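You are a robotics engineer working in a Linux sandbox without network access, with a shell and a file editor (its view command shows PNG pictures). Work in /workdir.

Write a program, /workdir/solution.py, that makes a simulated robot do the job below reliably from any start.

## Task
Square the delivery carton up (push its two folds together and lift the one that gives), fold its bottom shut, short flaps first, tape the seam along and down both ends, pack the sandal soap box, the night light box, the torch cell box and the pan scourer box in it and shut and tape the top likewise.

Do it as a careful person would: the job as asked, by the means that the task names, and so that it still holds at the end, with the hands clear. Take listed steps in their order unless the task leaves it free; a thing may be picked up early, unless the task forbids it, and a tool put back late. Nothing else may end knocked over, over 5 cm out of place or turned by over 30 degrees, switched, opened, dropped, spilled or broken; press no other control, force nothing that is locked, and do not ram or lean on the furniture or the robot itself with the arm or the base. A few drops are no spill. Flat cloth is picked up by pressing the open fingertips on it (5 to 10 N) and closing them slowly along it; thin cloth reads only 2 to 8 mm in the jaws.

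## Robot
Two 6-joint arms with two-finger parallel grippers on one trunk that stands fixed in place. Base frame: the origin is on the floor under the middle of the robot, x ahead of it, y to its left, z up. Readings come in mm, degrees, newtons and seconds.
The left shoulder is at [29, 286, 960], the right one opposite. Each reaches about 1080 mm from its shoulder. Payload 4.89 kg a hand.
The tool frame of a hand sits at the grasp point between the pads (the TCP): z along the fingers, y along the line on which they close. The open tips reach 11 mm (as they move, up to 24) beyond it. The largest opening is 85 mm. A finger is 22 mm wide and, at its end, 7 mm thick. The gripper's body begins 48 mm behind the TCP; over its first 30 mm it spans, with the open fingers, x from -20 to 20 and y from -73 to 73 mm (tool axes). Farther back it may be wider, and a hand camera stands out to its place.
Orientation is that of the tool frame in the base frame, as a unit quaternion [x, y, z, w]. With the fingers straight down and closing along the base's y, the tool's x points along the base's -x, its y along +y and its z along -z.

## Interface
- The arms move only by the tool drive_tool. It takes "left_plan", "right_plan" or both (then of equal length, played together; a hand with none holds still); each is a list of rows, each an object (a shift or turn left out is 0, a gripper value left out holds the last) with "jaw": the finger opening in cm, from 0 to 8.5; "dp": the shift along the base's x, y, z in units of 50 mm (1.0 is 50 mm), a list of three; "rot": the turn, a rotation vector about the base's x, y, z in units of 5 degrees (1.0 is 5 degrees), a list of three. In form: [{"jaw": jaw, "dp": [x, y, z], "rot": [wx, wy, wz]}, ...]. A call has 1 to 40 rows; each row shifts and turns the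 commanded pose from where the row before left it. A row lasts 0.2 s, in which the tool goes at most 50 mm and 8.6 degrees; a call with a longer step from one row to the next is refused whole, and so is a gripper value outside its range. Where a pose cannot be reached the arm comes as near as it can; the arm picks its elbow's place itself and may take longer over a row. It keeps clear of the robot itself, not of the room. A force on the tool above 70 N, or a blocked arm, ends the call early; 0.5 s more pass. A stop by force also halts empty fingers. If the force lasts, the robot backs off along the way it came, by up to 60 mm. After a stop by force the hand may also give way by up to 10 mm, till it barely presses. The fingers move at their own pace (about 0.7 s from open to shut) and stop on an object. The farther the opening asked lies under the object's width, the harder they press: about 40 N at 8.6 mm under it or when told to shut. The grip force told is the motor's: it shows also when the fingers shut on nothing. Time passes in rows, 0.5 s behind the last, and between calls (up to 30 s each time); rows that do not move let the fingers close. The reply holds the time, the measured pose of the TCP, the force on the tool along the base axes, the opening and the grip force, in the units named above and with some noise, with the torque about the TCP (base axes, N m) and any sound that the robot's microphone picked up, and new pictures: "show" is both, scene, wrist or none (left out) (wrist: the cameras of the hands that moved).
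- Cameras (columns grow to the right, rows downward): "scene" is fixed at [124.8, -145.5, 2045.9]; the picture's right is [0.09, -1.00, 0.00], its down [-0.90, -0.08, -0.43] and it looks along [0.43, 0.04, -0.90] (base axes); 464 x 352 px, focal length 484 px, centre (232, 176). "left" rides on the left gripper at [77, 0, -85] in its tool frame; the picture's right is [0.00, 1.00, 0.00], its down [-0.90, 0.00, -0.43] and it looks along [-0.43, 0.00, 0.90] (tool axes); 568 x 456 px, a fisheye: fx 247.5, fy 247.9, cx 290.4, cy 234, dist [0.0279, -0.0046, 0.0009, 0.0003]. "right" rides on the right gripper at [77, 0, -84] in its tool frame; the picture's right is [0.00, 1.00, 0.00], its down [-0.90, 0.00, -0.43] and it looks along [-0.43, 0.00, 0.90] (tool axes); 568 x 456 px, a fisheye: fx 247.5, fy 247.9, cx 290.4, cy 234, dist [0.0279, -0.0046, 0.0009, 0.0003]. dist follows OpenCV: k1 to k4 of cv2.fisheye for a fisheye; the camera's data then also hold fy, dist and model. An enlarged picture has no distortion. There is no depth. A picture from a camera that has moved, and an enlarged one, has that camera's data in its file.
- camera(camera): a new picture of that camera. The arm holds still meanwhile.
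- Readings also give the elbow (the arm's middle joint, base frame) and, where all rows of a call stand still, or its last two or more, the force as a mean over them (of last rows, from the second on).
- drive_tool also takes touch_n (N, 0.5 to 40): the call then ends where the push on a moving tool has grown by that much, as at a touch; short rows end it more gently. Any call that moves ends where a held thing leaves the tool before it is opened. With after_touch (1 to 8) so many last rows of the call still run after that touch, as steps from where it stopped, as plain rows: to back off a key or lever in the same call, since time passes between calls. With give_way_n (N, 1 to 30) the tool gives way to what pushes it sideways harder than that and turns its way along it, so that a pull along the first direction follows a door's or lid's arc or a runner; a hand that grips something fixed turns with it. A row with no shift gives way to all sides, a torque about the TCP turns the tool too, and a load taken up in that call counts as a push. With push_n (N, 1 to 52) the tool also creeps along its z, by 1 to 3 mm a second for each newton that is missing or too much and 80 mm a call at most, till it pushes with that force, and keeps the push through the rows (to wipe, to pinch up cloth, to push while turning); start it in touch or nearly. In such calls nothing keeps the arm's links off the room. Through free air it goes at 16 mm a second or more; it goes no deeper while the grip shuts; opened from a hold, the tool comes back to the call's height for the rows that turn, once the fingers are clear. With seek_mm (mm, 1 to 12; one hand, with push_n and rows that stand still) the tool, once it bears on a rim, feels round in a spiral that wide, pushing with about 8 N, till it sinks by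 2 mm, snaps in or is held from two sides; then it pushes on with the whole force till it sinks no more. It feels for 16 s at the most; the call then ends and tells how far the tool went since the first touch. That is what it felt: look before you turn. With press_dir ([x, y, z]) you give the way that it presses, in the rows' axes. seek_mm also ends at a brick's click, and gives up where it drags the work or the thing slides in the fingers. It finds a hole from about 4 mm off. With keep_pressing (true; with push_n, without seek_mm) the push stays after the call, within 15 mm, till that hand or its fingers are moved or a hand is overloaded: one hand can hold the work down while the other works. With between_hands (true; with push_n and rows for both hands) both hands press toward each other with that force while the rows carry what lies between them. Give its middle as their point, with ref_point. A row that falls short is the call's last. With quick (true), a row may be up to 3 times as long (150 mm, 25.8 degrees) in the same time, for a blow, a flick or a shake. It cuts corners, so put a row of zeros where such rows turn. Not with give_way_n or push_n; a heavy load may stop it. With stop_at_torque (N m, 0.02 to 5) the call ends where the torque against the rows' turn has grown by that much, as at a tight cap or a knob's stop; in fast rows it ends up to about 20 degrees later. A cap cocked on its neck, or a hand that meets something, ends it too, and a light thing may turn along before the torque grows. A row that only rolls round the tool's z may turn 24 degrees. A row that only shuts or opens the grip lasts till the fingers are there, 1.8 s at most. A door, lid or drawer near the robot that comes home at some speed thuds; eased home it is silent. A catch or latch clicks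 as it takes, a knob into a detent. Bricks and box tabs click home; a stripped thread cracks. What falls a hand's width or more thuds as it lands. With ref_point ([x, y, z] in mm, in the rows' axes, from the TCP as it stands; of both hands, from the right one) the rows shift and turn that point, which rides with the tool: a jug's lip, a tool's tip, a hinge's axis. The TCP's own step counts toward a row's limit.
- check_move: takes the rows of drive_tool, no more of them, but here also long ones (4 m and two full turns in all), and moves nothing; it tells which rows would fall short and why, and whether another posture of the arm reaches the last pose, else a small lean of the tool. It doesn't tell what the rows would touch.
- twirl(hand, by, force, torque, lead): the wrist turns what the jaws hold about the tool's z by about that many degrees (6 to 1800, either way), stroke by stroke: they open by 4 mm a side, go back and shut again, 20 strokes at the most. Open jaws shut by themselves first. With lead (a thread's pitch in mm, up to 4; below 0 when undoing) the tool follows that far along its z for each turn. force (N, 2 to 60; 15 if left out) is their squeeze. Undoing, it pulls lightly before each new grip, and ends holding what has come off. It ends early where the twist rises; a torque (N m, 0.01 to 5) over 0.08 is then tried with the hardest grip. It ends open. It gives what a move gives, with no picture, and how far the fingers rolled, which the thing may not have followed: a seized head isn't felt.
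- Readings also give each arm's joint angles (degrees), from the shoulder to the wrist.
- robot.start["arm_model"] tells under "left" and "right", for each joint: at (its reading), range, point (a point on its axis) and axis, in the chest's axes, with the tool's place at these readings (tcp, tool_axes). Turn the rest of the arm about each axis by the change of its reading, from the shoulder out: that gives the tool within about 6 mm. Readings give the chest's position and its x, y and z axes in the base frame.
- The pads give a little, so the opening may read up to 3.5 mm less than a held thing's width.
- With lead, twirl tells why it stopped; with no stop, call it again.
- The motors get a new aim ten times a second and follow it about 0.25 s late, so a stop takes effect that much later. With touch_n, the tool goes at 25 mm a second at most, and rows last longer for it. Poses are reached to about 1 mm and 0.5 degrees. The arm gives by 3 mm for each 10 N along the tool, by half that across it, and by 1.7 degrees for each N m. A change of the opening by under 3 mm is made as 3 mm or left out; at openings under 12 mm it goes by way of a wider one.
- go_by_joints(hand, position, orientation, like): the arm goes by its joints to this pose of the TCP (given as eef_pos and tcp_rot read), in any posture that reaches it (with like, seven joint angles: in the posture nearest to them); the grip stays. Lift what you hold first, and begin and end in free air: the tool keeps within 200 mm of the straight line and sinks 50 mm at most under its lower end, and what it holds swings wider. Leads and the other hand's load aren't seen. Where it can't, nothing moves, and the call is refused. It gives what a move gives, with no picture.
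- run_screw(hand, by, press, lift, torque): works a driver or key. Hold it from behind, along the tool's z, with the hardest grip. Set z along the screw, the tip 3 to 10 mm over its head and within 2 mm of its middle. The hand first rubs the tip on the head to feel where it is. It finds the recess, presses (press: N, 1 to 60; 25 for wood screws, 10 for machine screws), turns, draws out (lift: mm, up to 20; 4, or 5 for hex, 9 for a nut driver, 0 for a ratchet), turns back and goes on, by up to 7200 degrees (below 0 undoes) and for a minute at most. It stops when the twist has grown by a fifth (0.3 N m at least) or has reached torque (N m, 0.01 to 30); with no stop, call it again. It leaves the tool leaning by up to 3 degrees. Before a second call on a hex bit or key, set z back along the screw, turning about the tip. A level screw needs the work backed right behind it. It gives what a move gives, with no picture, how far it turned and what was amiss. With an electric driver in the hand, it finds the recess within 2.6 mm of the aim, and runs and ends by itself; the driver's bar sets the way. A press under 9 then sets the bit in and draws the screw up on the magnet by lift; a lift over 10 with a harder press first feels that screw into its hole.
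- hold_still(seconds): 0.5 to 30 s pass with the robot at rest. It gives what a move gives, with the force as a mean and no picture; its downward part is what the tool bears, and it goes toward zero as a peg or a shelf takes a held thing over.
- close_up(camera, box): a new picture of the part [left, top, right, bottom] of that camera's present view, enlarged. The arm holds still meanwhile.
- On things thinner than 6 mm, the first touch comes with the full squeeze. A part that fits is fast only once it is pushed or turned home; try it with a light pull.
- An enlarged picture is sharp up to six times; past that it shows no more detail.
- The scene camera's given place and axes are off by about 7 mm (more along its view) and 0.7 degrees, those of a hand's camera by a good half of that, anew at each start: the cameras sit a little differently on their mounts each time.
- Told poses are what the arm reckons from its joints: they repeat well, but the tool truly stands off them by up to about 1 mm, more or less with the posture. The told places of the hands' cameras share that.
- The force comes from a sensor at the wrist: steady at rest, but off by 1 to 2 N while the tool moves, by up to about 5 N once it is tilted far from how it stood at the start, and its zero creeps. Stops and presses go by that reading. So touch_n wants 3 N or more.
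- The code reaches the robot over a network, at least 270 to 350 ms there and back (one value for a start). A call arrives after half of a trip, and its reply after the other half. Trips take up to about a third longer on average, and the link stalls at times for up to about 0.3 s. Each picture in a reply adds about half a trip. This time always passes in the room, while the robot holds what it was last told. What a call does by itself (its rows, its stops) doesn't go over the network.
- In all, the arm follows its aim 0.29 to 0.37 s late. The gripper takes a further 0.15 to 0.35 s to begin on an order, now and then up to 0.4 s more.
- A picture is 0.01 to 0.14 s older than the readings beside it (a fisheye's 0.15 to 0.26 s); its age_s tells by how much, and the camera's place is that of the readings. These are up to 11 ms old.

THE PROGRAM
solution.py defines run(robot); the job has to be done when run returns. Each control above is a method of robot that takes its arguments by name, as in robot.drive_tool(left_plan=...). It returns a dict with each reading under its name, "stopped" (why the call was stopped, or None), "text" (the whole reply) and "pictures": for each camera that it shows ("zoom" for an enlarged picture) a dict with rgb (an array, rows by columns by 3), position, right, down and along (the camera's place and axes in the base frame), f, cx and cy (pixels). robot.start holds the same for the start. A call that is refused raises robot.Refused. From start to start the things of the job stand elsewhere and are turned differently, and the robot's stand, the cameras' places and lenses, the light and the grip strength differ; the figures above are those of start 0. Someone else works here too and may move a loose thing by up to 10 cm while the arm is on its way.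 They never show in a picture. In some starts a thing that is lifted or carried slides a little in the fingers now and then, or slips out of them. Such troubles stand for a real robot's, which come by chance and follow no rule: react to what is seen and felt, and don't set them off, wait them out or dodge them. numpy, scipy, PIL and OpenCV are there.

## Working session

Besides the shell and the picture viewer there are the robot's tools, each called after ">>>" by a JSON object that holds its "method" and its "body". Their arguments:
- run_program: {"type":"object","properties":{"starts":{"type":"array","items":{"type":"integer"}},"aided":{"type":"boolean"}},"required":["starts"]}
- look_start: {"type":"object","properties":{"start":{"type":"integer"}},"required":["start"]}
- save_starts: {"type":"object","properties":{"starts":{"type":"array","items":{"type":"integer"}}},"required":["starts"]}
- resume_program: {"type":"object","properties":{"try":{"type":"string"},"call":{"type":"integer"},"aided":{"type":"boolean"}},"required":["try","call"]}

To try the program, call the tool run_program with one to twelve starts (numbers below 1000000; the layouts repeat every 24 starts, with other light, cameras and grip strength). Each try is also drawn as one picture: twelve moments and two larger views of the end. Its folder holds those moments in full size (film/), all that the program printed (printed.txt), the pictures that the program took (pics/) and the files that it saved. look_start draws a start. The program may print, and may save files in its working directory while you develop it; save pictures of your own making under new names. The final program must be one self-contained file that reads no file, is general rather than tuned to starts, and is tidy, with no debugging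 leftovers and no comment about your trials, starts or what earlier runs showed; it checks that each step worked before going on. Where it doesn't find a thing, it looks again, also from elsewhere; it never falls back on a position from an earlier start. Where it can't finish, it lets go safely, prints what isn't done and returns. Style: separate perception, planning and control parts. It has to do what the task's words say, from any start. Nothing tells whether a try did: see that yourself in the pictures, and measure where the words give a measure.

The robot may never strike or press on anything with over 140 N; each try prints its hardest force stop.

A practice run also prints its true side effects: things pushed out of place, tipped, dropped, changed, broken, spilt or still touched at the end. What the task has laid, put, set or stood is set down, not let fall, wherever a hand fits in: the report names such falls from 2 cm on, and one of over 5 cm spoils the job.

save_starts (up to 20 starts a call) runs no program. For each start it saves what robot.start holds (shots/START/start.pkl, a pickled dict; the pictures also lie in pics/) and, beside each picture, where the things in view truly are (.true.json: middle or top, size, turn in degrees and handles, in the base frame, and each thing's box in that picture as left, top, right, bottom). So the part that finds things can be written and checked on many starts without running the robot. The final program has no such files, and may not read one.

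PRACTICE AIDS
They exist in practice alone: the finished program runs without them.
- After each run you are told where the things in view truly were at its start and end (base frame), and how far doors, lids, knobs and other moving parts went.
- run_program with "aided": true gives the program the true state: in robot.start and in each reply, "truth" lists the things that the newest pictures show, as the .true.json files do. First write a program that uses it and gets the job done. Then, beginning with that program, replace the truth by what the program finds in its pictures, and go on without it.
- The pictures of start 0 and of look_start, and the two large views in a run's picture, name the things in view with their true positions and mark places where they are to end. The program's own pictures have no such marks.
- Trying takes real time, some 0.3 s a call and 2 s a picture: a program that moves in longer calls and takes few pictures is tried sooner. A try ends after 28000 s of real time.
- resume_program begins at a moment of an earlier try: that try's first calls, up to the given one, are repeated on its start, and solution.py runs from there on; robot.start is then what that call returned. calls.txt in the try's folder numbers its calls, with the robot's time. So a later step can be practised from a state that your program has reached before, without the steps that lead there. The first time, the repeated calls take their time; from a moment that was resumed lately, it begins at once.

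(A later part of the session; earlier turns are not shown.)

>>> {"method": "run_program", "body": {"starts": [26,27,32,33,35,40,43,46,51,59,37,29], "aided": true}}

```text
start 26: the program ran to its end; ended at 1121 s after 351 calls; force stops 0; side effects: none; picture: runs/048_start26/film.png
truly, at the start (base frame, mm): delivery carton middle [484.0, 43.0, 742.0], turned -80.0 degrees; sandal soap box middle [308.0, 364.0, 760.0], turned -92.0 degrees; delivery carton inside top [440.0, 35.0, 818.0], turned -80.0 degrees; night light box middle [386.0, 365.0, 762.0], turned -97.0 degrees; torch cell box middle [463.0, 350.0, 758.0], turned -93.0 degrees; pan scourer box middle [541.0, 351.0, 763.0], turned -98.0 degrees; delivery carton left top flap middle [562.0, 92.0, 748.0], turned to 0.0 degrees (shut 90.0, open 0.0); delivery carton front top flap middle [571.0, 58.0, 742.0], turned to 0.0 degrees (shut 90.0, open 0.0); delivery carton left wall middle [478.0, 77.0, 748.0], turned to 2.0 degrees (shut 90.0, open 0.0); delivery carton back top flap middle [597.0, -90.0, 751.0], turned to 0.0 degrees (shut 90.0, open 0.0); delivery carton back wall middle [509.0, -105.0, 751.0], turned to 178.0 degrees (shut 90.0, open 0.0); delivery carton left bottom flap middle [394.0, 63.0, 748.0], turned to 0.0 degrees (shut 90.0, open 0.0); delivery carton front bottom flap middle [396.0, 27.0, 742.0], turned to 0.0 degrees (shut 90.0, open 0.0); delivery carton right wall middle [515.0, -140.0, 744.0], turned to 2.0 degrees (shut 90.0, open 0.0); picking tray middle [425.0, 358.0, 747.0], turned -95.0 degrees; carton leaflet middle [826.0, 93.0, 873.0], turned -69.0 degrees
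truly, at the end (base frame, mm): delivery carton middle [542.0, -27.0, 792.0], turned -30.0 degrees; picking tray middle [425.0, 358.0, 747.0], turned -95.0 degrees
truly, parts that move: delivery carton left top flap turns from 90 (shut) to 0 (open) degrees: 0 at the start, 0 to 141 on the way, 90 at the end; delivery carton front top flap turns from 90 (shut) to 0 (open) degrees: 0 at the start, -43.4 to 90.3 on the way, 90.3 at the end; delivery carton left wall turns from 90 (shut) to 0 (open) degrees: 2 at the start, 2 to 135 on the way, 90.9 at the end; delivery carton back top flap turns from 90 (shut) to 0 (open) degrees: 0 at the start, -37.6 to 90.3 on the way, 90.3 at the end; delivery carton back wall turns from 90 (shut) to 0 (open) degrees: 178 at the start, 45 to 178 on the way, 89.1 at the end; delivery carton left bottom flap turns from 90 (shut) to 0 (open) degrees: 0 at the start, 0 to 160.4 on the way, 89.7 at the end; delivery carton front bottom flap turns from 90 (shut) to 0 (open) degrees: 0 at the start, 0 to 90.5 on the way, 90 at the end; delivery carton right wall turns from 90 (shut) to 0 (open) degrees: 2 at the start, 2 to 135 on the way, 90.9 at the end
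Could not tape the bottom: what the right hand held has slipped out
Could not pack the torch cell box: what the left hand held has slipped out
The carton is packed and taped.

start 27: the program ran to its end; ended at 635 s after 196 calls; force stops 0; side effects: none; picture: runs/048_start27/film.png
truly, at the start (base frame, mm): delivery carton middle [401.0, -95.0, 742.0], turned -107.0 degrees; sandal soap box middle [380.0, 127.0, 760.0], turned -5.0 degrees; delivery carton inside top [358.0, -82.0, 818.0], turned -107.0 degrees; night light box middle [383.0, 205.0, 762.0], turned -10.0 degrees; torch cell box middle [403.0, 281.0, 758.0], turned -6.0 degrees; pan scourer box middle [406.0, 360.0, 763.0], turned -11.0 degrees; delivery carton front top flap middle [486.0, -121.0, 742.0], turned to 0.0 degrees (shut 90.0, open 0.0); delivery carton back top flap middle [442.0, -264.0, 751.0], turned to 0.0 degrees (shut 90.0, open 0.0); delivery carton left top flap middle [492.0, -86.0, 748.0], turned to 0.0 degrees (shut 90.0, open 0.0); carton leaflet middle [737.0, -134.0, 873.0], turned -105.0 degrees; delivery carton back wall middle [357.0, -238.0, 751.0], turned to 178.0 degrees (shut 90.0, open 0.0); delivery carton left wall middle [411.0, -61.0, 748.0], turned to 2.0 degrees (shut 90.0, open 0.0); delivery carton left bottom flap middle [330.0, -36.0, 748.0], turned to 0.0 degrees (shut 90.0, open 0.0); delivery carton front bottom flap middle [316.0, -69.0, 742.0], turned to 0.0 degrees (shut 90.0, open 0.0); delivery carton back bottom flap middle [272.0, -212.0, 751.0], turned to 0.0 degrees (shut 90.0, open 0.0); picking tray middle [393.0, 243.0, 747.0], turned -8.0 degrees
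truly, at the end (base frame, mm): delivery carton middle [419.0, -203.0, 866.0], turned -12.0 degrees; sandal soap box middle [380.0, 127.0, 760.0], turned -5.0 degrees; delivery carton inside top [435.0, -128.0, 911.0], turned -12.0 degrees; night light box middle [383.0, 205.0, 762.0], turned -10.0 degrees; torch cell box middle [403.0, 281.0, 758.0], turned -6.0 degrees; pan scourer box middle [406.0, 360.0, 763.0], turned -11.0 degrees; picking tray middle [393.0, 243.0, 747.0], turned -8.0 degrees
truly, parts that move: delivery carton front top flap turns from 90 (shut) to 0 (open) degrees: 0 at the start, 0 to 0.9 on the way, 0.5 at the end; delivery carton back top flap turns from 90 (shut) to 0 (open) degrees: 0 at the start, 0 to 3.3 on the way, 1.8 at the end; delivery carton left top flap turns from 90 (shut) to 0 (open) degrees: 0 at the start, 0 to 1 on the way, 1 at the end; delivery carton back wall turns from 90 (shut) to 0 (open) degrees: 178 at the start, 45 to 178 on the way, 90.2 at the end; delivery carton left wall turns from 90 (shut) to 0 (open) degrees: 2 at the start, 2 to 135 on the way, 89.8 at the end; delivery carton left bottom flap turns from 90 (shut) to 0 (open) degrees: 0 at the start, 0 to 153.7 on the way, 94.3 at the end; delivery carton front bottom flap turns from 90 (shut) to 0 (open) degrees: 0 at the start, 0 to 90.4 on the way, 90.4 at the end; delivery carton back bottom flap turns from 90 (shut) to 0 (open) degrees: 0 at the start, 0 to 90.6 on the way, 90.6 at the end
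Could not tape the bottom: what the right hand held has slipped out
Could not tape the bottom: there is no place to work on the tape gun
Could not tape the bottom: there is no place to work on the tape gun
Could not tape the bottom: there is no place to work on the tape gun
Not done: tape the bottom; lay the carton on its side; set the carton on its bottom; open the top; pack the torch cell box; pack the sandal soap box; pack the night light

start 32: the program ran to its end; ended at 361 s after 109 calls; force stops 0; side effects: none; picture: runs/048_start32/film.png
truly, at the start (base frame, mm): delivery carton middle [613.0, -119.0, 742.0], turned -73.0 degrees; sandal soap box middle [665.0, 165.0, 760.0], turned 107.0 degrees; delivery carton inside top [570.0, -132.0, 818.0], turned -73.0 degrees; night light box middle [591.0, 139.0, 762.0], turned 102.0 degrees; torch cell box middle [513.0, 128.0, 758.0], turned 106.0 degrees; pan scourer box middle [440.0, 101.0, 763.0], turned 101.0 degrees; picking tray middle [552.0, 133.0, 747.0], turned 104.0 degrees; delivery carton left bottom flap middle [521.0, -111.0, 748.0], turned to 0.0 degrees (shut 90.0, open 0.0); delivery carton front bottom flap middle [528.0, -146.0, 742.0], turned to 0.0 degrees (shut 90.0, open 0.0); delivery carton back bottom flap middle [573.0, -289.0, 751.0], turned to 0.0 degrees (shut 90.0, open 0.0); delivery carton left wall middle [602.0, -86.0, 748.0], turned to 2.0 degrees (shut 90.0, open 0.0); delivery carton back wall middle [658.0, -262.0, 751.0], turned to 178.0 degrees (shut 90.0, open 0.0); delivery carton left top flap middle [684.0, -60.0, 748.0], turned to 0.0 degrees (shut 90.0, open 0.0); delivery carton front top flap middle [698.0, -92.0, 742.0],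 turned to 0.0 degrees (shut 90.0, open 0.0); delivery carton back top flap middle [743.0, -235.0, 751.0], turned to 0.0 degrees (shut 90.0, open 0.0)
truly, at the end (base frame, mm): delivery carton middle [478.0, -157.0, 866.0], turned -39.0 degrees; sandal soap box middle [665.0, 165.0, 760.0], turned 107.0 degrees; delivery carton inside top [527.0, -98.0, 911.0], turned -39.0 degrees; night light box middle [591.0, 139.0, 762.0], turned 102.0 degrees; torch cell box middle [513.0, 128.0, 758.0], turned 106.0 degrees; pan scourer box middle [440.0, 101.0, 763.0], turned 101.0 degrees
truly, parts that move: delivery carton left bottom flap turns from 90 (shut) to 0 (open) degrees: 0 at the start, 0 to 162.8 on the way, 98.5 at the end; delivery carton front bottom flap turns from 90 (shut) to 0 (open) degrees: 0 at the start, 0 to 90.3 on the way, 52.5 at the end; delivery carton back bottom flap turns from 90 (shut) to 0 (open) degrees: 0 at the start, 0 to 90.3 on the way, 52.6 at the end; delivery carton left wall turns from 90 (shut) to 0 (open) degrees: 2 at the start, 2 to 135 on the way, 90.7 at the end; delivery carton back wall turns from 90 (shut) to 0 (open) degrees: 178 at the start, 45 to 178 on the way, 89.3 at the end; delivery carton left top flap turns from 90 (shut) to 0 (open) degrees: 0 at the start, 0 to 0.1 on the way, 0.1 at the end; delivery carton front top flap turns from 90 (shut) to 0 (open) degrees: 0 at the start, 0 to 0.7 on the way, 0.7 at the end; delivery carton back top flap turns from 90 (shut) to 0 (open) degrees: 0 at the start, 0 to 0.5 on the way, 0.4 at the end
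Could not tape the bottom: what the right hand held has slipped out
Could not tape the bottom: there is no place to work on the tape gun
Could not tape the bottom: there is no place to work on the tape gun
Could not tape the bottom: there is no place to work on the tape gun
Not done: tape the bottom; lay the carton on its side; set the carton on its bottom; open the top; pack the torch cell box; pack the sandal soap box; pack the night light

start 33: the program ran to its end; ended at 450 s after 147 calls; force stops 0; side effects: none; picture: runs/048_start33/film.png
truly, at the start (base frame, mm): delivery carton middle [764.0, -180.0, 742.0], turned -53.0 degrees; sandal soap box middle [497.0, 77.0, 760.0], turned -72.0 degrees; delivery carton inside top [729.0, -207.0, 818.0], turned -53.0 degrees; night light box middle [571.0, 105.0, 762.0], turned -77.0 degrees; torch cell box middle [648.0, 118.0, 758.0], turned -73.0 degrees; pan scourer box middle [721.0, 146.0, 763.0], turned -78.0 degrees; picking tray middle [609.0, 111.0, 747.0], turned -75.0 degrees; delivery carton left bottom flap middle [675.0, -203.0, 748.0], turned to 0.0 degrees (shut 90.0, open 0.0); delivery carton front bottom flap middle [693.0, -234.0, 742.0], turned to 0.0 degrees (shut 90.0, open 0.0); delivery carton back bottom flap middle [783.0, -354.0, 751.0], turned to 0.0 degrees (shut 90.0, open 0.0); delivery carton left wall middle [743.0, -152.0, 748.0], turned to 2.0 degrees (shut 90.0, open 0.0); delivery carton back wall middle [854.0, -300.0, 751.0], turned to 178.0 degrees (shut 90.0, open 0.0)
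truly, at the end (base frame, mm): delivery carton middle [546.0, -225.0, 862.0], turned -52.0 degrees; sandal soap box middle [497.0, 77.0, 760.0], turned -72.0 degrees; delivery carton inside top [606.0, -178.0, 909.0], turned -52.0 degrees; night light box middle [571.0, 105.0, 762.0], turned -77.0 degrees; torch cell box middle [648.0, 118.0, 758.0], turned -73.0 degrees; pan scourer box middle [721.0, 146.0, 763.0], turned -78.0 degrees; delivery carton front bottom flap middle [569.0, -208.0, 937.0], turned to 53.2 degrees (shut 90.0, open 0.0)
truly, parts that move: delivery carton left bottom flap turns from 90 (shut) to 0 (open) degrees: 0 at the start, 0 to 141.1 on the way, 87.3 at the end; delivery carton front bottom flap turns from 90 (shut) to 0 (open) degrees: 0 at the start, 0 to 90.3 on the way, 53.2 at the end; delivery carton back bottom flap turns from 90 (shut) to 0 (open) degrees: 0 at the start, 0 to 90.3 on the way, 53.2 at the end; delivery carton left wall turns from 90 (shut) to 0 (open) degrees: 2 at the start, 2 to 135 on the way, 90.1 at the end; delivery carton back wall turns from 90 (shut) to 0 (open) degrees: 178 at the start, 45 to 178 on the way, 89.9 at the end; delivery carton left top flap turns from 90 (shut) to 0 (open) degrees: 0 at the start, -0.5 to 0.4 on the way, 0.4 at the end; delivery carton front top flap turns from 90 (shut) to 0 (open) degrees: 0 at the start, -0.1 to 0 on the way, -0.1 at the end; delivery carton back top flap turns from 90 (shut) to 0 (open) degrees: 0 at the start, -1 to 0.3 on the way, 0.3 at the end
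Could not tape the bottom: what the right hand held has slipped out
Could not tape the bottom: the fingers missed the tape gun's handle
Could not tape the bottom: the fingers missed the tape gun's handle
Could not tape the bottom: the fingers missed the tape gun's handle
Not done: tape the bottom; lay the carton on its side; set the carton on its bottom; open the top; pack the torch cell box; pack the sandal soap box; pack the night light

start 35: the program ran to its end; ended at 919 s after 239 calls; force stops 0; side effects: none; picture: runs/048_start35/film.png
truly, at the start (base frame, mm): sandal soap box middle [858.0, 200.0, 760.0], turned 122.0 degrees; delivery carton inside top [734.0, -192.0, 818.0], turned -78.0 degrees; night light box middle [794.0, 154.0, 762.0], turned 117.0 degrees; torch cell box middle [722.0, 123.0, 758.0], turned 121.0 degrees; pan scourer box middle [658.0, 78.0, 763.0], turned 116.0 degrees; delivery carton left bottom flap middle [687.0, -166.0, 748.0], turned to 0.0 degrees (shut 90.0, open 0.0); delivery carton front bottom flap middle [690.0, -202.0, 742.0], turned to 0.0 degrees (shut 90.0, open 0.0); delivery carton back bottom flap middle [723.0, -348.0, 751.0], turned to 0.0 degrees (shut 90.0, open 0.0); picking tray middle [758.0, 139.0, 747.0], turned 119.0 degrees; delivery carton left wall middle [770.0, -148.0, 748.0], turned to 2.0 degrees (shut 90.0, open 0.0); delivery carton back wall middle [809.0, -329.0, 751.0], turned to 178.0 degrees (shut 90.0, open 0.0); delivery carton left top flap middle [852.0, -130.0, 748.0], turned to 0.0 degrees (shut 90.0, open 0.0)
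truly, at the end (base frame, mm): delivery carton middle [708.0, -245.0, 866.0], turned -37.0 degrees; sandal soap box middle [858.0, 200.0, 760.0], turned 122.0 degrees; delivery carton inside top [754.0, -184.0, 911.0], turned -37.0 degrees; night light box middle [794.0, 154.0, 762.0], turned 117.0 degrees; torch cell box middle [722.0, 123.0, 758.0], turned 121.0 degrees; pan scourer box middle [658.0, 78.0, 763.0], turned 116.0 degrees
truly, parts that move: delivery carton left bottom flap turns from 90 (shut) to 0 (open) degrees: 0 at the start, 0 to 151 on the way, 93.8 at the end; delivery carton front bottom flap turns from 90 (shut) to 0 (open) degrees: 0 at the start, 0 to 90.5 on the way, 90.4 at the end; delivery carton back bottom flap turns from 90 (shut) to 0 (open) degrees: 0 at the start, 0 to 90.6 on the way, 90.5 at the end; delivery carton left wall turns from 90 (shut) to 0 (open) degrees: 2 at the start, 2 to 135 on the way, 90.3 at the end; delivery carton back wall turns from 90 (shut) to 0 (open) degrees: 178 at the start, 45 to 178 on the way, 89.7 at the end; delivery carton left top flap turns from 90 (shut) to 0 (open) degrees: 0 at the start, 0 to 0 on the way, -0 at the end; delivery carton front top flap turns from 90 (shut) to 0 (open) degrees: 0 at the start, -0.4 to 0.7 on the way, -0.4 at the end; delivery carton back top flap turns from 90 (shut) to 0 (open) degrees: 0 at the start, 0 to 1.5 on the way, 1.5 at the end
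Could not tape the bottom: what the right hand held has slipped out
Could not lay the carton on its side: there is no place to work on the carton
Could not lay the carton on its side: there is no place to work on the carton
Could not lay the carton on its side: there is no place to work on the carton
Could not lay the carton on its side: there is no place to work on the carton
Not done: lay the carton on its side; set the carton on its bottom; open the top; pack the torch cell box; pack the sandal soap box; pack the night light box; pack the pa

start 40: the program ran to its end; ended at 1394 s after 433 calls; force stops 0; side effects: order soap was dropped, not set down; sandal soap box was let fall 19 cm into its place; picture: runs/048_start40/film.png
truly, at the start (base frame, mm): delivery carton middle [818.0, -163.0, 742.0], turned -59.0 degrees; sandal soap box middle [732.0, -6.0, 760.0], turned 42.0 degrees; delivery carton inside top [780.0, -185.0, 818.0], turned -59.0 degrees; night light box middle [677.0, 50.0, 762.0], turned 37.0 degrees; torch cell box middle [634.0, 115.0, 758.0], turned 41.0 degrees; pan scourer box middle [578.0, 171.0, 763.0], turned 36.0 degrees; picking tray middle [655.0, 83.0, 747.0], turned 39.0 degrees; delivery carton left bottom flap middle [727.0, -176.0, 748.0], turned to 0.0 degrees (shut 90.0, open 0.0); delivery carton front bottom flap middle [742.0, -208.0, 742.0], turned to 0.0 degrees (shut 90.0, open 0.0); delivery carton back bottom flap middle [818.0, -337.0, 751.0], turned to 0.0 degrees (shut 90.0, open 0.0); delivery carton left wall middle [800.0, -132.0, 748.0], turned to 2.0 degrees (shut 90.0, open 0.0); delivery carton back wall middle [895.0, -291.0, 751.0], turned to 178.0 degrees (shut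 90.0, open 0.0)
truly, at the end (base frame, mm): delivery carton middle [794.0, -186.0, 792.0], turned -40.0 degrees
truly, parts that move: delivery carton left bottom flap turns from 90 (shut) to 0 (open) degrees: 0 at the start, 0 to 163.9 on the way, 89.7 at the end; delivery carton front bottom flap turns from 90 (shut) to 0 (open) degrees: 0 at the start, 0 to 90.4 on the way, 90 at the end; delivery carton back bottom flap turns from 90 (shut) to 0 (open) degrees: 0 at the start, 0 to 90.5 on the way, 90 at the end; delivery carton left wall turns from 90 (shut) to 0 (open) degrees: 2 at the start, 2 to 135 on the way, 90.2 at the end; delivery carton back wall turns from 90 (shut) to 0 (open) degrees: 178 at the start, 45 to 178 on the way, 89.8 at the end; delivery carton back top flap turns from 90 (shut) to 0 (open) degrees: 0 at the start, -44.6 to 90.3 on the way, 90.3 at the end; delivery carton front top flap turns from 90 (shut) to 0 (open) degrees: 0 at the start, -36.8 to 90.4 on the way, 90.4 at the end; delivery carton left top flap turns from 90 (shut) to 0 (open) degrees: 0 at the start, 0 to 150.8 on the way, 91.3 at the end
Could not tape the bottom: what the right hand held has slipped out
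Could not pack the sandal soap box: what the right hand held has slipped out
The carton is packed and taped.

start 43: the program ran to its end; ended at 446 s after 129 calls; force stops 0; side effects: none; picture: runs/048_start43/film.png
truly, at the start (base frame, mm): delivery carton middle [785.0, -168.0, 742.0], turned -64.0 degrees; sandal soap box middle [590.0, -35.0, 760.0], turned 15.0 degrees; delivery carton inside top [745.0, -188.0, 818.0], turned -64.0 degrees; night light box middle [566.0, 39.0, 762.0], turned 10.0 degrees; torch cell box middle [558.0, 117.0, 758.0], turned 14.0 degrees; pan scourer box middle [534.0, 192.0, 763.0], turned 9.0 degrees; picking tray middle [562.0, 78.0, 747.0], turned 12.0 degrees; delivery carton back bottom flap middle [771.0, -342.0, 751.0], turned to 0.0 degrees (shut 90.0, open 0.0); delivery carton front bottom flap middle [705.0, -207.0, 742.0], turned to 0.0 degrees (shut 90.0, open 0.0); delivery carton left bottom flap middle [693.0, -174.0, 748.0], turned to 0.0 degrees (shut 90.0, open 0.0); delivery carton back wall middle [851.0, -303.0, 751.0], turned to 178.0 degrees (shut 90.0, open 0.0); delivery carton left wall middle [770.0, -137.0, 748.0], turned to 2.0 degrees (shut 90.0, open 0.0); delivery carton back top flap middle [931.0, -264.0, 751.0], turned to 0.0 degrees (shut 90.0, open 0.0); delivery carton front top flap middle [865.0, -129.0, 742.0], turned to 0.0 degrees (shut 90.0, open 0.0); delivery carton left top flap middle [846.0, -99.0, 748.0], turned to 0.0 degrees (shut 90.0, open 0.0)
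truly, at the end (base frame, mm): delivery carton middle [605.0, -255.0, 866.0], turned -42.0 degrees; sandal soap box middle [590.0, -35.0, 760.0], turned 15.0 degrees; delivery carton inside top [657.0, -198.0, 911.0], turned -42.0 degrees; night light box middle [566.0, 39.0, 762.0], turned 10.0 degrees; torch cell box middle [558.0, 117.0, 758.0], turned 14.0 degrees; pan scourer box middle [534.0, 192.0, 763.0], turned 9.0 degrees
truly, parts that move: delivery carton back bottom flap turns from 90 (shut) to 0 (open) degrees: 0 at the start, 0 to 90.3 on the way, 52.5 at the end; delivery carton front bottom flap turns from 90 (shut) to 0 (open) degrees: 0 at the start, 0 to 90.4 on the way, 52.6 at the end; delivery carton left bottom flap turns from 90 (shut) to 0 (open) degrees: 0 at the start, 0 to 151.3 on the way, 91.1 at the end; delivery carton back wall turns from 90 (shut) to 0 (open) degrees: 178 at the start, 45 to 178 on the way, 92.5 at the end; delivery carton left wall turns from 90 (shut) to 0 (open) degrees: 2 at the start, 2 to 135 on the way, 87.5 at the end; delivery carton back top flap turns from 90 (shut) to 0 (open) degrees: 0 at the start, 0 to 0.7 on the way, 0.7 at the end; delivery carton front top flap turns from 90 (shut) to 0 (open) degrees: 0 at the start, 0 to 0.4 on the way, 0.4 at the end; delivery carton left top flap turns from 90 (shut) to 0 (open) degrees: 0 at the start, 0 to 1.4 on the way, 1.4 at the end
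Could not tape the bottom: what the right hand held has slipped out
Could not tape the bottom: there is no place to work on the tape gun
Could not tape the bottom: there is no place to work on the tape gun
Could not tape the bottom: there is no place to work on the tape gun
Not done: tape the bottom; lay the carton on its side; set the carton on its bottom; open the top; pack the torch cell box; pack the sandal soap box; pack the night light

start 46: the program ran to its end; ended at 798 s after 213 calls; force stops 0; side effects: none; picture: runs/048_start46/film.png
truly, at the start (base frame, mm): delivery carton middle [802.0, -177.0, 742.0], turned -75.0 degrees; sandal soap box middle [861.0, 182.0, 760.0], turned 103.0 degrees; delivery carton inside top [759.0, -188.0, 818.0], turned -75.0 degrees; night light box middle [786.0, 161.0, 762.0], turned 98.0 degrees; torch cell box middle [707.0, 156.0, 758.0], turned 102.0 degrees; pan scourer box middle [632.0, 135.0, 763.0], turned 97.0 degrees; delivery carton back bottom flap middle [754.0, -345.0, 751.0], turned to 0.0 degrees (shut 90.0, open 0.0); delivery carton front bottom flap middle [716.0, -200.0, 742.0], turned to 0.0 degrees (shut 90.0, open 0.0); delivery carton left bottom flap middle [711.0, -165.0, 748.0], turned to 0.0 degrees (shut 90.0, open 0.0); picking tray middle [746.0, 159.0, 747.0], turned 100.0 degrees; delivery carton back wall middle [840.0, -322.0, 751.0], turned to 178.0 degrees (shut 90.0, open 0.0); delivery carton left wall middle [793.0, -143.0, 748.0], turned to 2.0 degrees (shut 90.0, open 0.0)
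truly, at the end (base frame, mm): delivery carton middle [648.0, -136.0, 866.0], turned -7.0 degrees; sandal soap box middle [861.0, 182.0, 760.0], turned 103.0 degrees; delivery carton inside top [658.0, -60.0, 911.0], turned -7.0 degrees; night light box middle [786.0, 161.0, 762.0], turned 98.0 degrees; torch cell box middle [707.0, 156.0, 758.0], turned 102.0 degrees; pan scourer box middle [632.0, 135.0, 763.0], turned 97.0 degrees
truly, parts that move: delivery carton back bottom flap turns from 90 (shut) to 0 (open) degrees: 0 at the start, 0 to 90.5 on the way, 90.5 at the end; delivery carton front bottom flap turns from 90 (shut) to 0 (open) degrees: 0 at the start, 0 to 90.5 on the way, 90.4 at the end; delivery carton left bottom flap turns from 90 (shut) to 0 (open) degrees: 0 at the start, 0 to 152.4 on the way, 93.1 at the end; delivery carton back wall turns from 90 (shut) to 0 (open) degrees: 178 at the start, 45 to 178 on the way, 89.6 at the end; delivery carton left wall turns from 90 (shut) to 0 (open) degrees: 2 at the start, 2 to 135 on the way, 90.4 at the end; delivery carton left top flap turns from 90 (shut) to 0 (open) degrees: 0 at the start, 0 to 0.1 on the way, 0.1 at the end; delivery carton front top flap turns from 90 (shut) to 0 (open) degrees: 0 at the start, -0.1 to 1.1 on the way, -0.1 at the end; delivery carton back top flap turns from 90 (shut) to 0 (open) degrees: 0 at the start, -1.4 to 0.6 on the way, 0.3 at the end
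Could not tape the bottom: what the right hand held has slipped out
Could not tape the bottom: there is no room to work on the carton
Could not lay the carton on its side: there is no place to work on the carton
Could not lay the carton on its side: there is no place to work on the carton
Could not lay the carton on its side: there is no place to work on the carton
Could not lay the carton on its side: there is no place to work on the carton
Not done: lay the carton on its side; set the carton on its bottom; open the top; pack the torch cell box; pack the sandal soap box; pack the night light box; pack the pa

start 51: the program ran to its end; ended at 1772 s after 542 calls; force stops 0; side effects: order light was dropped, not set down; picture: runs/048_start51/film.png
truly, at the start (base frame, mm): delivery carton middle [401.0, -95.0, 742.0], turned -107.0 degrees; sandal soap box middle [380.0, 127.0, 760.0], turned -5.0 degrees; delivery carton inside top [358.0, -82.0, 818.0], turned -107.0 degrees; night light box middle [383.0, 205.0, 762.0], turned -10.0 degrees; torch cell box middle [403.0, 281.0, 758.0], turned -6.0 degrees; pan scourer box middle [406.0, 360.0, 763.0], turned -11.0 degrees; carton leaflet middle [737.0, -134.0, 873.0], turned -105.0 degrees; delivery carton back top flap middle [442.0, -264.0, 751.0], turned to 0.0 degrees (shut 90.0, open 0.0); delivery carton front top flap middle [486.0, -121.0, 742.0], turned to 0.0 degrees (shut 90.0, open 0.0); delivery carton left top flap middle [492.0, -86.0, 748.0], turned to 0.0 degrees (shut 90.0, open 0.0); picking tray middle [393.0, 243.0, 747.0], turned -8.0 degrees; red tape gun middle [439.0, -485.0, 769.0], turned 4.0 degrees; delivery carton back wall middle [357.0, -238.0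, 751.0], turned to 178.0 degrees (shut 90.0, open 0.0); delivery carton left wall middle [411.0, -61.0, 748.0], turned to 2.0 degrees (shut 90.0, open 0.0)
truly, at the end (base frame, mm): delivery carton middle [419.0, -29.0, 792.0], turned -20.0 degrees; red tape gun middle [442.0, -484.0, 769.0], turned 5.0 degrees; picking tray middle [393.0, 243.0, 747.0], turned -8.0 degrees
truly, parts that move: delivery carton back top flap turns from 90 (shut) to 0 (open) degrees: 0 at the start, -41.9 to 90.3 on the way, 90.2 at the end; delivery carton front top flap turns from 90 (shut) to 0 (open) degrees: 0 at the start, -39.3 to 90.4 on the way, 90.3 at the end; delivery carton left top flap turns from 90 (shut) to 0 (open) degrees: 0 at the start, 0 to 140.1 on the way, 90 at the end; delivery carton back wall turns from 90 (shut) to 0 (open) degrees: 178 at the start, 45 to 178 on the way, 90.7 at the end; delivery carton left wall turns from 90 (shut) to 0 (open) degrees: 2 at the start, 2 to 135 on the way, 89.3 at the end; delivery carton left bottom flap turns from 90 (shut) to 0 (open) degrees: 0 at the start, 0 to 149.6 on the way, 89.7 at the end; delivery carton front bottom flap turns from 90 (shut) to 0 (open) degrees: 0 at the start, 0 to 90.4 on the way, 90 at the end; delivery carton back bottom flap turns from 90 (shut) to 0 (open) degrees: 0 at the start, 0 to 90.5 on the way, 90 at the end
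Could not tape the bottom: what the right hand held has slipped out
Could not tape the bottom: what the right hand held has slipped out
Could not tape the bottom: the roller does not meet the carton where it should
Could not pack the night light box: what the left hand held has slipped out
The carton is packed and taped.

start 59: the program ran to its end; ended at 490 s after 147 calls; force stops 0; side effects: none; picture: runs/048_start59/film.png
truly, at the start (base frame, mm): delivery carton middle [777.0, -182.0, 742.0], turned -78.0 degrees; sandal soap box middle [858.0, 200.0, 760.0], turned 122.0 degrees; delivery carton inside top [734.0, -192.0, 818.0], turned -78.0 degrees; night light box middle [794.0, 155.0, 762.0], turned 117.0 degrees; torch cell box middle [722.0, 123.0, 758.0], turned 121.0 degrees; pan scourer box middle [658.0, 78.0, 763.0], turned 116.0 degrees; delivery carton front bottom flap middle [690.0, -201.0, 742.0], turned to 0.0 degrees (shut 90.0, open 0.0); delivery carton left bottom flap middle [687.0, -166.0, 748.0], turned to 0.0 degrees (shut 90.0, open 0.0); delivery carton back bottom flap middle [723.0, -348.0, 751.0], turned to 0.0 degrees (shut 90.0, open 0.0); delivery carton left wall middle [770.0, -148.0, 748.0], turned to 2.0 degrees (shut 90.0, open 0.0); delivery carton back wall middle [809.0, -329.0, 751.0], turned to 178.0 degrees (shut 90.0, open 0.0); picking tray middle [758.0, 139.0, 747.0], turned 119.0 degrees; delivery carton left top flap middle [852.0, -130.0, 748.0], turned to 0.0 degrees (shut 90.0, open 0.0); delivery carton front top flap middle [864.0, -163.0, 742.0], turned to 0.0 degrees (shut 90.0, open 0.0); delivery carton back top flap middle [896.0, -309.0, 751.0], turned to 0.0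 degrees (shut 90.0, open 0.0)
truly, at the end (base frame, mm): delivery carton middle [662.0, -228.0, 866.0], turned -40.0 degrees; sandal soap box middle [858.0, 200.0, 760.0], turned 122.0 degrees; delivery carton inside top [711.0, -169.0, 911.0], turned -40.0 degrees; night light box middle [794.0, 155.0, 762.0], turned 117.0 degrees; torch cell box middle [722.0, 123.0, 758.0], turned 121.0 degrees; pan scourer box middle [658.0, 78.0, 763.0], turned 116.0 degrees
truly, parts that move: delivery carton front bottom flap turns from 90 (shut) to 0 (open) degrees: 0 at the start, 0 to 90.4 on the way, 53.3 at the end; delivery carton left bottom flap turns from 90 (shut) to 0 (open) degrees: 0 at the start, 0 to 151 on the way, 91.6 at the end; delivery carton back bottom flap turns from 90 (shut) to 0 (open) degrees: 0 at the start, 0 to 90.4 on the way, 53.3 at the end; delivery carton left wall turns from 90 (shut) to 0 (open) degrees: 2 at the start, 2 to 135 on the way, 89.5 at the end; delivery carton back wall turns from 90 (shut) to 0 (open) degrees: 178 at the start, 45 to 178 on the way, 90.5 at the end; delivery carton left top flap turns from 90 (shut) to 0 (open) degrees: 0 at the start, 0 to 0 on the way, -0 at the end; delivery carton front top flap turns from 90 (shut) to 0 (open) degrees: 0 at the start, 0 to 0.9 on the way, 0.9 at the end; delivery carton back top flap turns from 90 (shut) to 0 (open) degrees: 0 at the start, 0 to 0.7 on the way, 0.5 at the end
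Could not tape the bottom: what the right hand held has slipped out
Could not tape the bottom: there is no place to work on the tape gun
Could not tape the bottom: there is no place to work on the tape gun
Could not tape the bottom: there is no place to work on the tape gun
Not done: tape the bottom; lay the carton on its side; set the carton on its bottom; open the top; pack the torch cell box; pack the sandal soap box; pack the night light

start 37: the program ran to its end; ended at 1477 s after 467 calls; force stops 0; side effects: none; picture: runs/048_start37/film.png
truly, at the start (base frame, mm): sandal soap box middle [502.0, 198.0, 760.0], turned 172.0 degrees; delivery carton inside top [368.0, -333.0, 818.0], turned 3.0 degrees; night light box middle [495.0, 120.0, 762.0], turned 167.0 degrees; torch cell box middle [472.0, 45.0, 758.0], turned 171.0 degrees; pan scourer box middle [465.0, -33.0, 763.0], turned 166.0 degrees; picking tray middle [483.0, 83.0, 747.0], turned 169.0 degrees; red tape gun middle [432.0, -586.0, 769.0], turned 17.0 degrees; delivery carton back bottom flap middle [520.0, -370.0, 751.0], turned to 0.0 degrees (shut 90.0, open 0.0); carton leaflet middle [745.0, -292.0, 873.0], turned -91.0 degrees; delivery carton back top flap middle [512.0, -192.0, 751.0], turned to 0.0 degrees (shut 90.0, open 0.0); delivery carton back wall middle [516.0, -281.0, 751.0], turned to 178.0 degrees (shut 90.0, open 0.0); delivery carton front bottom flap middle [371.0, -377.0, 742.0], turned to 0.0 degrees (shut 90.0, open 0.0); delivery carton left bottom flap middle [335.0, -375.0, 748.0], turned to 0.0 degrees (shut 90.0, open 0.0)
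truly, at the end (base frame, mm): delivery carton middle [531.0, -230.0, 792.0], turned -50.0 degrees; red tape gun middle [427.0, -588.0, 769.0], turned 18.0 degrees; delivery carton right top flap middle [519.0, -336.0, 838.0], turned to 91.3 degrees (shut 90.0, open 0.0); delivery carton back top flap middle [443.0, -304.0, 843.0], turned to 90.3 degrees (shut 90.0, open 0.0); delivery carton right wall middle [544.0, -365.0, 792.0], turned to 89.4 degrees (shut 90.0, open 0.0)
truly, parts that move: delivery carton back bottom flap turns from 90 (shut) to 0 (open) degrees: 0 at the start, 0 to 90.5 on the way, 90 at the end; delivery carton back top flap turns from 90 (shut) to 0 (open) degrees: 0 at the start, -43.7 to 90.4 on the way, 90.3 at the end; delivery carton back wall turns from 90 (shut) to 0 (open) degrees: 178 at the start, 45 to 178 on the way, 90.6 at the end; delivery carton front bottom flap turns from 90 (shut) to 0 (open) degrees: 0 at the start, 0 to 90.5 on the way, 90 at the end; delivery carton left bottom flap turns from 90 (shut) to 0 (open) degrees: 0 at the start, 0 to 160.4 on the way, 89.7 at the end; delivery carton left wall turns from 90 (shut) to 0 (open) degrees: 2 at the start, 2 to 135 on the way, 89.4 at the end; delivery carton front top flap turns from 90 (shut) to 0 (open) degrees: 0 at the start, -37.8 to 90.4 on the way, 90.4 at the end; delivery carton left top flap turns from 90 (shut) to 0 (open) degrees: 0 at the start, 0 to 151.5 on the way, 91.8 at the end
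Could not tape the bottom: what the right hand held has slipped out
Could not pack the sandal soap box: what the left hand held has slipped out
Could not pack the night light box: what the left hand held has slipped out
The carton is packed and taped.

start 29: the program ran to its end; ended at 1242 s after 390 calls; force stops 0; side effects: none; picture: runs/048_start29/film.png
truly, at the start (base frame, mm): delivery carton middle [696.0, -109.0, 742.0], turned -82.0 degrees; sandal soap box middle [626.0, 153.0, 760.0], turned -103.0 degrees; delivery carton inside top [652.0, -115.0, 818.0], turned -82.0 degrees; night light box middle [703.0, 139.0, 762.0], turned -108.0 degrees; torch cell box middle [775.0, 109.0, 758.0], turned -104.0 degrees; pan scourer box middle [853.0, 95.0, 763.0], turned -109.0 degrees; picking tray middle [739.0, 124.0, 747.0], turned -106.0 degrees; delivery carton back bottom flap middle [629.0, -270.0, 751.0], turned to 0.0 degrees (shut 90.0, open 0.0); red tape gun middle [656.0, -486.0, 769.0], turned 16.0 degrees; delivery carton back wall middle [717.0, -258.0, 751.0], turned to 178.0 degrees (shut 90.0, open 0.0); delivery carton back top flap middle [805.0, -245.0, 751.0], turned to 0.0 degrees (shut 90.0, open 0.0); delivery carton left wall middle [692.0, -74.0, 748.0], turned to 2.0 degrees (shut 90.0, open 0.0); delivery carton left bottom flap middle [607.0, -86.0, 748.0], turned to 0.0 degrees (shut 90.0, open 0.0); delivery carton front bottom flap middle [608.0, -121.0, 742.0], turned to 0.0 degrees (shut 90.0, open 0.0); delivery carton left top flap middle [776.0, -63.0, 748.0], turned to 0.0 degrees (shut 90.0, open 0.0); delivery carton front top flap middle [784.0, -97.0, 742.0], turned to 0.0 degrees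 (shut 90.0, open 0.0)
truly, at the end (base frame, mm): delivery carton middle [680.0, -135.0, 792.0], turned -40.0 degrees
truly, parts that move: delivery carton back bottom flap turns from 90 (shut) to 0 (open) degrees: 0 at the start, 0 to 90.6 on the way, 90 at the end; delivery carton back wall turns from 90 (shut) to 0 (open) degrees: 178 at the start, 45 to 178 on the way, 89.4 at the end; delivery carton back top flap turns from 90 (shut) to 0 (open) degrees: 0 at the start, -37.1 to 90.3 on the way, 90.2 at the end; delivery carton left wall turns from 90 (shut) to 0 (open) degrees: 2 at the start, 2 to 135 on the way, 90.6 at the end; delivery carton left bottom flap turns from 90 (shut) to 0 (open) degrees: 0 at the start, 0 to 157.1 on the way, 89.7 at the end; delivery carton front bottom flap turns from 90 (shut) to 0 (open) degrees: 0 at the start, 0 to 90.5 on the way, 90 at the end; delivery carton left top flap turns from 90 (shut) to 0 (open) degrees: 0 at the start, 0 to 140.9 on the way, 90 at the end; delivery carton front top flap turns from 90 (shut) to 0 (open) degrees: 0 at the start, -43.9 to 90.3 on the way, 90.3 at the end
Could not tape the bottom: what the right hand held has slipped out
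Could not pack the pan scourer box: what the left hand held has slipped out
Could not pack the pan scourer box: what the left hand held has slipped out
The carton is packed and taped.
```

```bash
cd /workdir; for r in runs/048_*; do echo "## $r"; grep -E -B1 'INJECTED|left the tool' $r/log.txt | grep -vE '^--|lay_tape:|carry:|square_up|shut_flaps|roller at' | cut -c1-210; grep -E 'rediscover' $r/log.txt | cut -c1-150; done
```

```text
## runs/048_start26
  75 t256 pick_gun:2083 r1 R[ 605.6 -375.7  786.1] F[-1.1  0.3 -3.6] w22/29 
    INJECTED DROP gun ['attempt', 'go', 'tape_seam', 'pick_gun', 'move', '_drive'] 1 10
  196 t626 pick_box:2299 r4 L[462.3 355.5 822.5] F[-0.4  0.3 -3.2] w52/16 
    INJECTED DROP box ['attempt', 'go', 'pack', 'pick_box', 'move', '_drive'] 4 8
    rediscover torch cell box True [463.5 350.   91.4] 0 Goods(name='torch cell box', size=(104, 52, 28), hue=(-0.11, -0.1)) TRUE [462. 350. 758. -88.
## runs/048_start27
    INJECTED DROP gun ['go', 'tape_seam', 'lay_tape', 'lay_tape', 'move', '_drive'] 6 12
    rediscover tape gun True [ 292.7 -326.5   94.6] 0  TRUE [ 293. -327.  769.   94.]
## runs/048_start29
  87 t293 pick_gun:2083 r3 R[ 612.6 -517.9  814.2] F[-1.5  1.5  0.4] w22/31 
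    INJECTED DROP gun ['attempt', 'go', 'tape_seam', 'pick_gun', 'move', '_drive'] 3 10
  264 t844 pick_box:2299 r3 L[854.3  99.6 817.3] F[-1.2 -1.3 -0.6] w49/15 
    INJECTED DROP box ['attempt', 'go', 'pack', 'pick_box', 'move', '_drive'] 3 8
  281 t888 pick_box:2299 r8 L[853.6  99.5 882.8] F[-0.8 -0.9 -0.7] w49/14 
  282 t891 travel:1721 r31 L[766.3 -15.7 981.5] F[-0.3 -1.   0.7] w44/0 R[ 429.6 -560.5 1179.3] F[-0.2  1.4  0.5] w85/0 heard: thud stopped in row 10 (left hand): the held thing left the tool; the comma
    rediscover tape gun True [ 567.4 -538.7   14.8] 0  TRUE [ 568. -538.  769.   14.]
    rediscover pan scourer box True [853.1  94.7  71.4] 0 Goods(name='pan scourer box', size=(95, 50, 38), hue=(-0.67, 0.31)) TRUE [ 852.   95.  763. 
    rediscover pan scourer box True [777.5 -32.2  49.6] 0 Goods(name='pan scourer box', size=(95, 50, 38), hue=(-0.67, 0.31)) TRUE [ 778.  -32.  759. 
## runs/048_start32
  81 t287 travel:1721 r3 L[ 509.7  -80.  1043.2] F[0.9 1.5 0. ] w85/0 R[ 710.8 -255.  1134.6] F[ 0.9  0.8 -4.4] w22/29 
    INJECTED DROP gun ['lay_tape', 'approach', 'travel', 'glide', 'move', '_drive'] 3 4
    rediscover tape gun True [1052.3 -522.9  172. ] 180  TRUE [1053. -522.  761.  173.]
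## runs/048_start33
    INJECTED DROP gun ['go', 'tape_seam', 'lay_tape', 'lay_tape', 'move', '_drive'] 6 9
  96 t319 back_off:1835 r4 L[ 558.1 -115.8  939.8] F[-0.6  0.3  4.8] w86/2 R[ 718.6 -315.4 1083. ] F[-0.9  0.1 -1.5] w0/24 
  97 t320 back_off:1835 r5 L[ 557.8 -115.4  957.7] F[-0.5  0.4 -0.3] w85/0 R[ 718.4 -315.1 1104. ] F[-0.3 -0.3 -1.4] w0/24 stopped in row 2 (left hand): the held thing left the tool; the comman
    rediscover tape gun True [ 937.1 -597.4  123.3] 270  TRUE [ 937. -596.  772.  123.]
## runs/048_start35
    INJECTED DROP gun ['tape_seam', 'lay_tape', 'lay_tape', 'nudge', 'move', '_drive'] 1 7
## runs/048_start37
  99 t341 pick_gun:2083 r9 R[ 389.2 -618.1  881.7] F[ 0.3  1.6 -2. ] w22/38 
    INJECTED DROP gun ['attempt', 'go', 'tape_seam', 'pick_gun', 'move', '_drive'] 9 10
  303 t988 pick_box:2294 r3 L[506.6 199.3 777. ] F[-0.5 -1.1  0.2] w52/25 
  304 t990 pick_box:2299 r8 L[506.5 199.1 824.8] F[-0.1 -0.7 -1.1] w47/0 stopped in row 5 (left hand): the held thing left the tool; the comman
  330 t1069 pick_box:2299 r3 L[498.3 120.9 814.9] F[ 0.3 -0.8 -2.4] w41/23 
    INJECTED DROP box ['attempt', 'go', 'pack', 'pick_box', 'move', '_drive'] 3 8
    rediscover tape gun True [ 337.7 -668.2   37.7] 90  TRUE [ 336. -668.  758.   38.]
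    rediscover sandal soap box True [503.6 200.8  -9. ] 0 Goods(name='sandal soap box', size=(85, 52, 32), hue=(0.27, 0.55)) TRUE [502. 200. 760. 172.
    rediscover night light box True [495.8 125.8 164.4] 0 Goods(name='night light box', size=(118, 42, 36), hue=(0.44, -0.46)) TRUE [495. 122. 762. 16
## runs/048_start40
  128 t425 travel:1721 r20 L[ 497.   283.3 1179.9] F[ 0.2 -0.4 -0.6] w85/0 R[ 770.7 -274.  1123.5] F[-2.5 -0.8 -2.8] w22/32 
    INJECTED DROP gun ['lay_tape', 'lay_tape', 'travel', 'glide', 'move', '_drive'] 20 26
  290 t956 travel:1721 r14 L[ 430.   330.1 1180.4] F[ 1.  -0.3 -0.9] w85/0 R[ 729.4 -183.   975. ] F[ 1.3 -0.1 -1.7] w52/25 
    INJECTED DROP box ['place_box', 'approach', 'travel', 'glide', 'move', '_drive'] 14 15
    rediscover sandal soap box False [ 726.2 -184.7 -149.5] 0 Goods(name='sandal soap box', size=(85, 52, 32), hue=(0.27, 0.55)) TRUE [ 726. -189.  76
    rediscover sandal soap box False [ 726.2 -184.7 -149.5] 0 Goods(name='sandal soap box', size=(85, 52, 32), hue=(0.27, 0.55)) TRUE [ 726. -189.  76
## runs/048_start43
  96 t344 travel:1721 r38 L[ 624.9  116.3 1150.3] F[-1.2  0.6 -0.3] w85/0 R[ 866.1 -344.7 1207.9] F[ 1.7  0.6 -4.2] w22/43 
    INJECTED DROP gun ['lay_tape', 'approach', 'travel', 'glide', 'move', '_drive'] 38 40
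    rediscover tape gun False [1070.  -512.   -38.1] 0  TRUE [1058. -518.  761.  172.]
    rediscover tape gun True [1059.5 -526.   170.5] 180  TRUE [1058. -518.  761.  172.]
## runs/048_start46
  107 t363 travel:1721 r20 L[ 430.6  330.4 1180. ] F[ 0.  -0.6  0. ] w85/0 R[ 841.2 -129.8 1257.2] F[ 0.7  1.4 -6.6] w22/37 
    INJECTED DROP gun ['lay_tape', 'approach', 'travel', 'glide', 'move', '_drive'] 20 40
    rediscover tape gun True [ 877.9 -187.5   61.7] 0  TRUE [ 879. -187.  769.   61.]
## runs/048_start51
      handle seen [ 382.5 -595.1  882.5] true [385.0, -593.0, 879.0]
  126 t427 travel:1721 r40 L[ 430.7  329.9 1180.1] F[0.7 0.2 0. ] w85/0 R[ 436.5 -570.  1136.1] F[ 0.1  0.  -0.5] w0/17 heard: thud stopped in row 22 (right hand): the held thing left the tool; the comm
  164 t550 travel:1721 r10 L[ 429.9  329.8 1179.6] F[ 0.5 -0.1  0. ] w85/0 R[ 437.3 -589.5  974.2] F[ 0.4  0.6 -5.3] w22/21 
    INJECTED DROP gun ['lay_tape', 'read_force_at_last_lean', 'travel', 'glide', 'move', '_drive'] 10 40
  403 t1342 travel:1721 r13 L[497.8 -92.8 984.3] F[0.3 0.  0.1] w42/12 R[ 430.3 -561.  1179.4] F[0.3 1.1 0.6] w85/0 
    INJECTED DROP box ['place_box', 'approach', 'travel', 'glide', 'move', '_drive'] 13 16
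    rediscover tape gun True [ 654.4 -644.7  170.2] 0  TRUE [ 654. -643.  769.  169.]
    rediscover tape gun True [ 355.1 -834.   123.4] 180  TRUE [ 353. -831.  757.  123.]
    rediscover night light box False [494.3 -92.2 178.2] 0 Goods(name='night light box', size=(118, 42, 36), hue=(0.44, -0.46)) TRUE [ 490. -123.  767
    rediscover night light box False [494.3 -92.2 178.2] 0 Goods(name='night light box', size=(118, 42, 36), hue=(0.44, -0.46)) TRUE [ 490. -123.  767
## runs/048_start59
    INJECTED DROP gun ['go', 'tape_seam', 'lay_tape', 'lay_tape', 'move', '_drive'] 6 9
  123 t421 back_off:1835 r4 L[ 651.4 -118.7  942.3] F[-0.5  1.3  4.7] w86/2 R[ 846.8 -283.  1090. ] F[ 1.8 -0.2  0.8] w0/24 
  124 t423 back_off:1835 r5 L[ 651.  -118.4  966.5] F[-0.8  1.1 -1.1] w85/0 R[ 846.5 -283.1 1117.1] F[1.  0.1 0.6] w0/24 stopped in row 3 (left hand): the held thing left the tool; the comman
    rediscover tape gun True [1098.4 -528.   137.6] 270  TRUE [1099. -528.  772.  138.]
```

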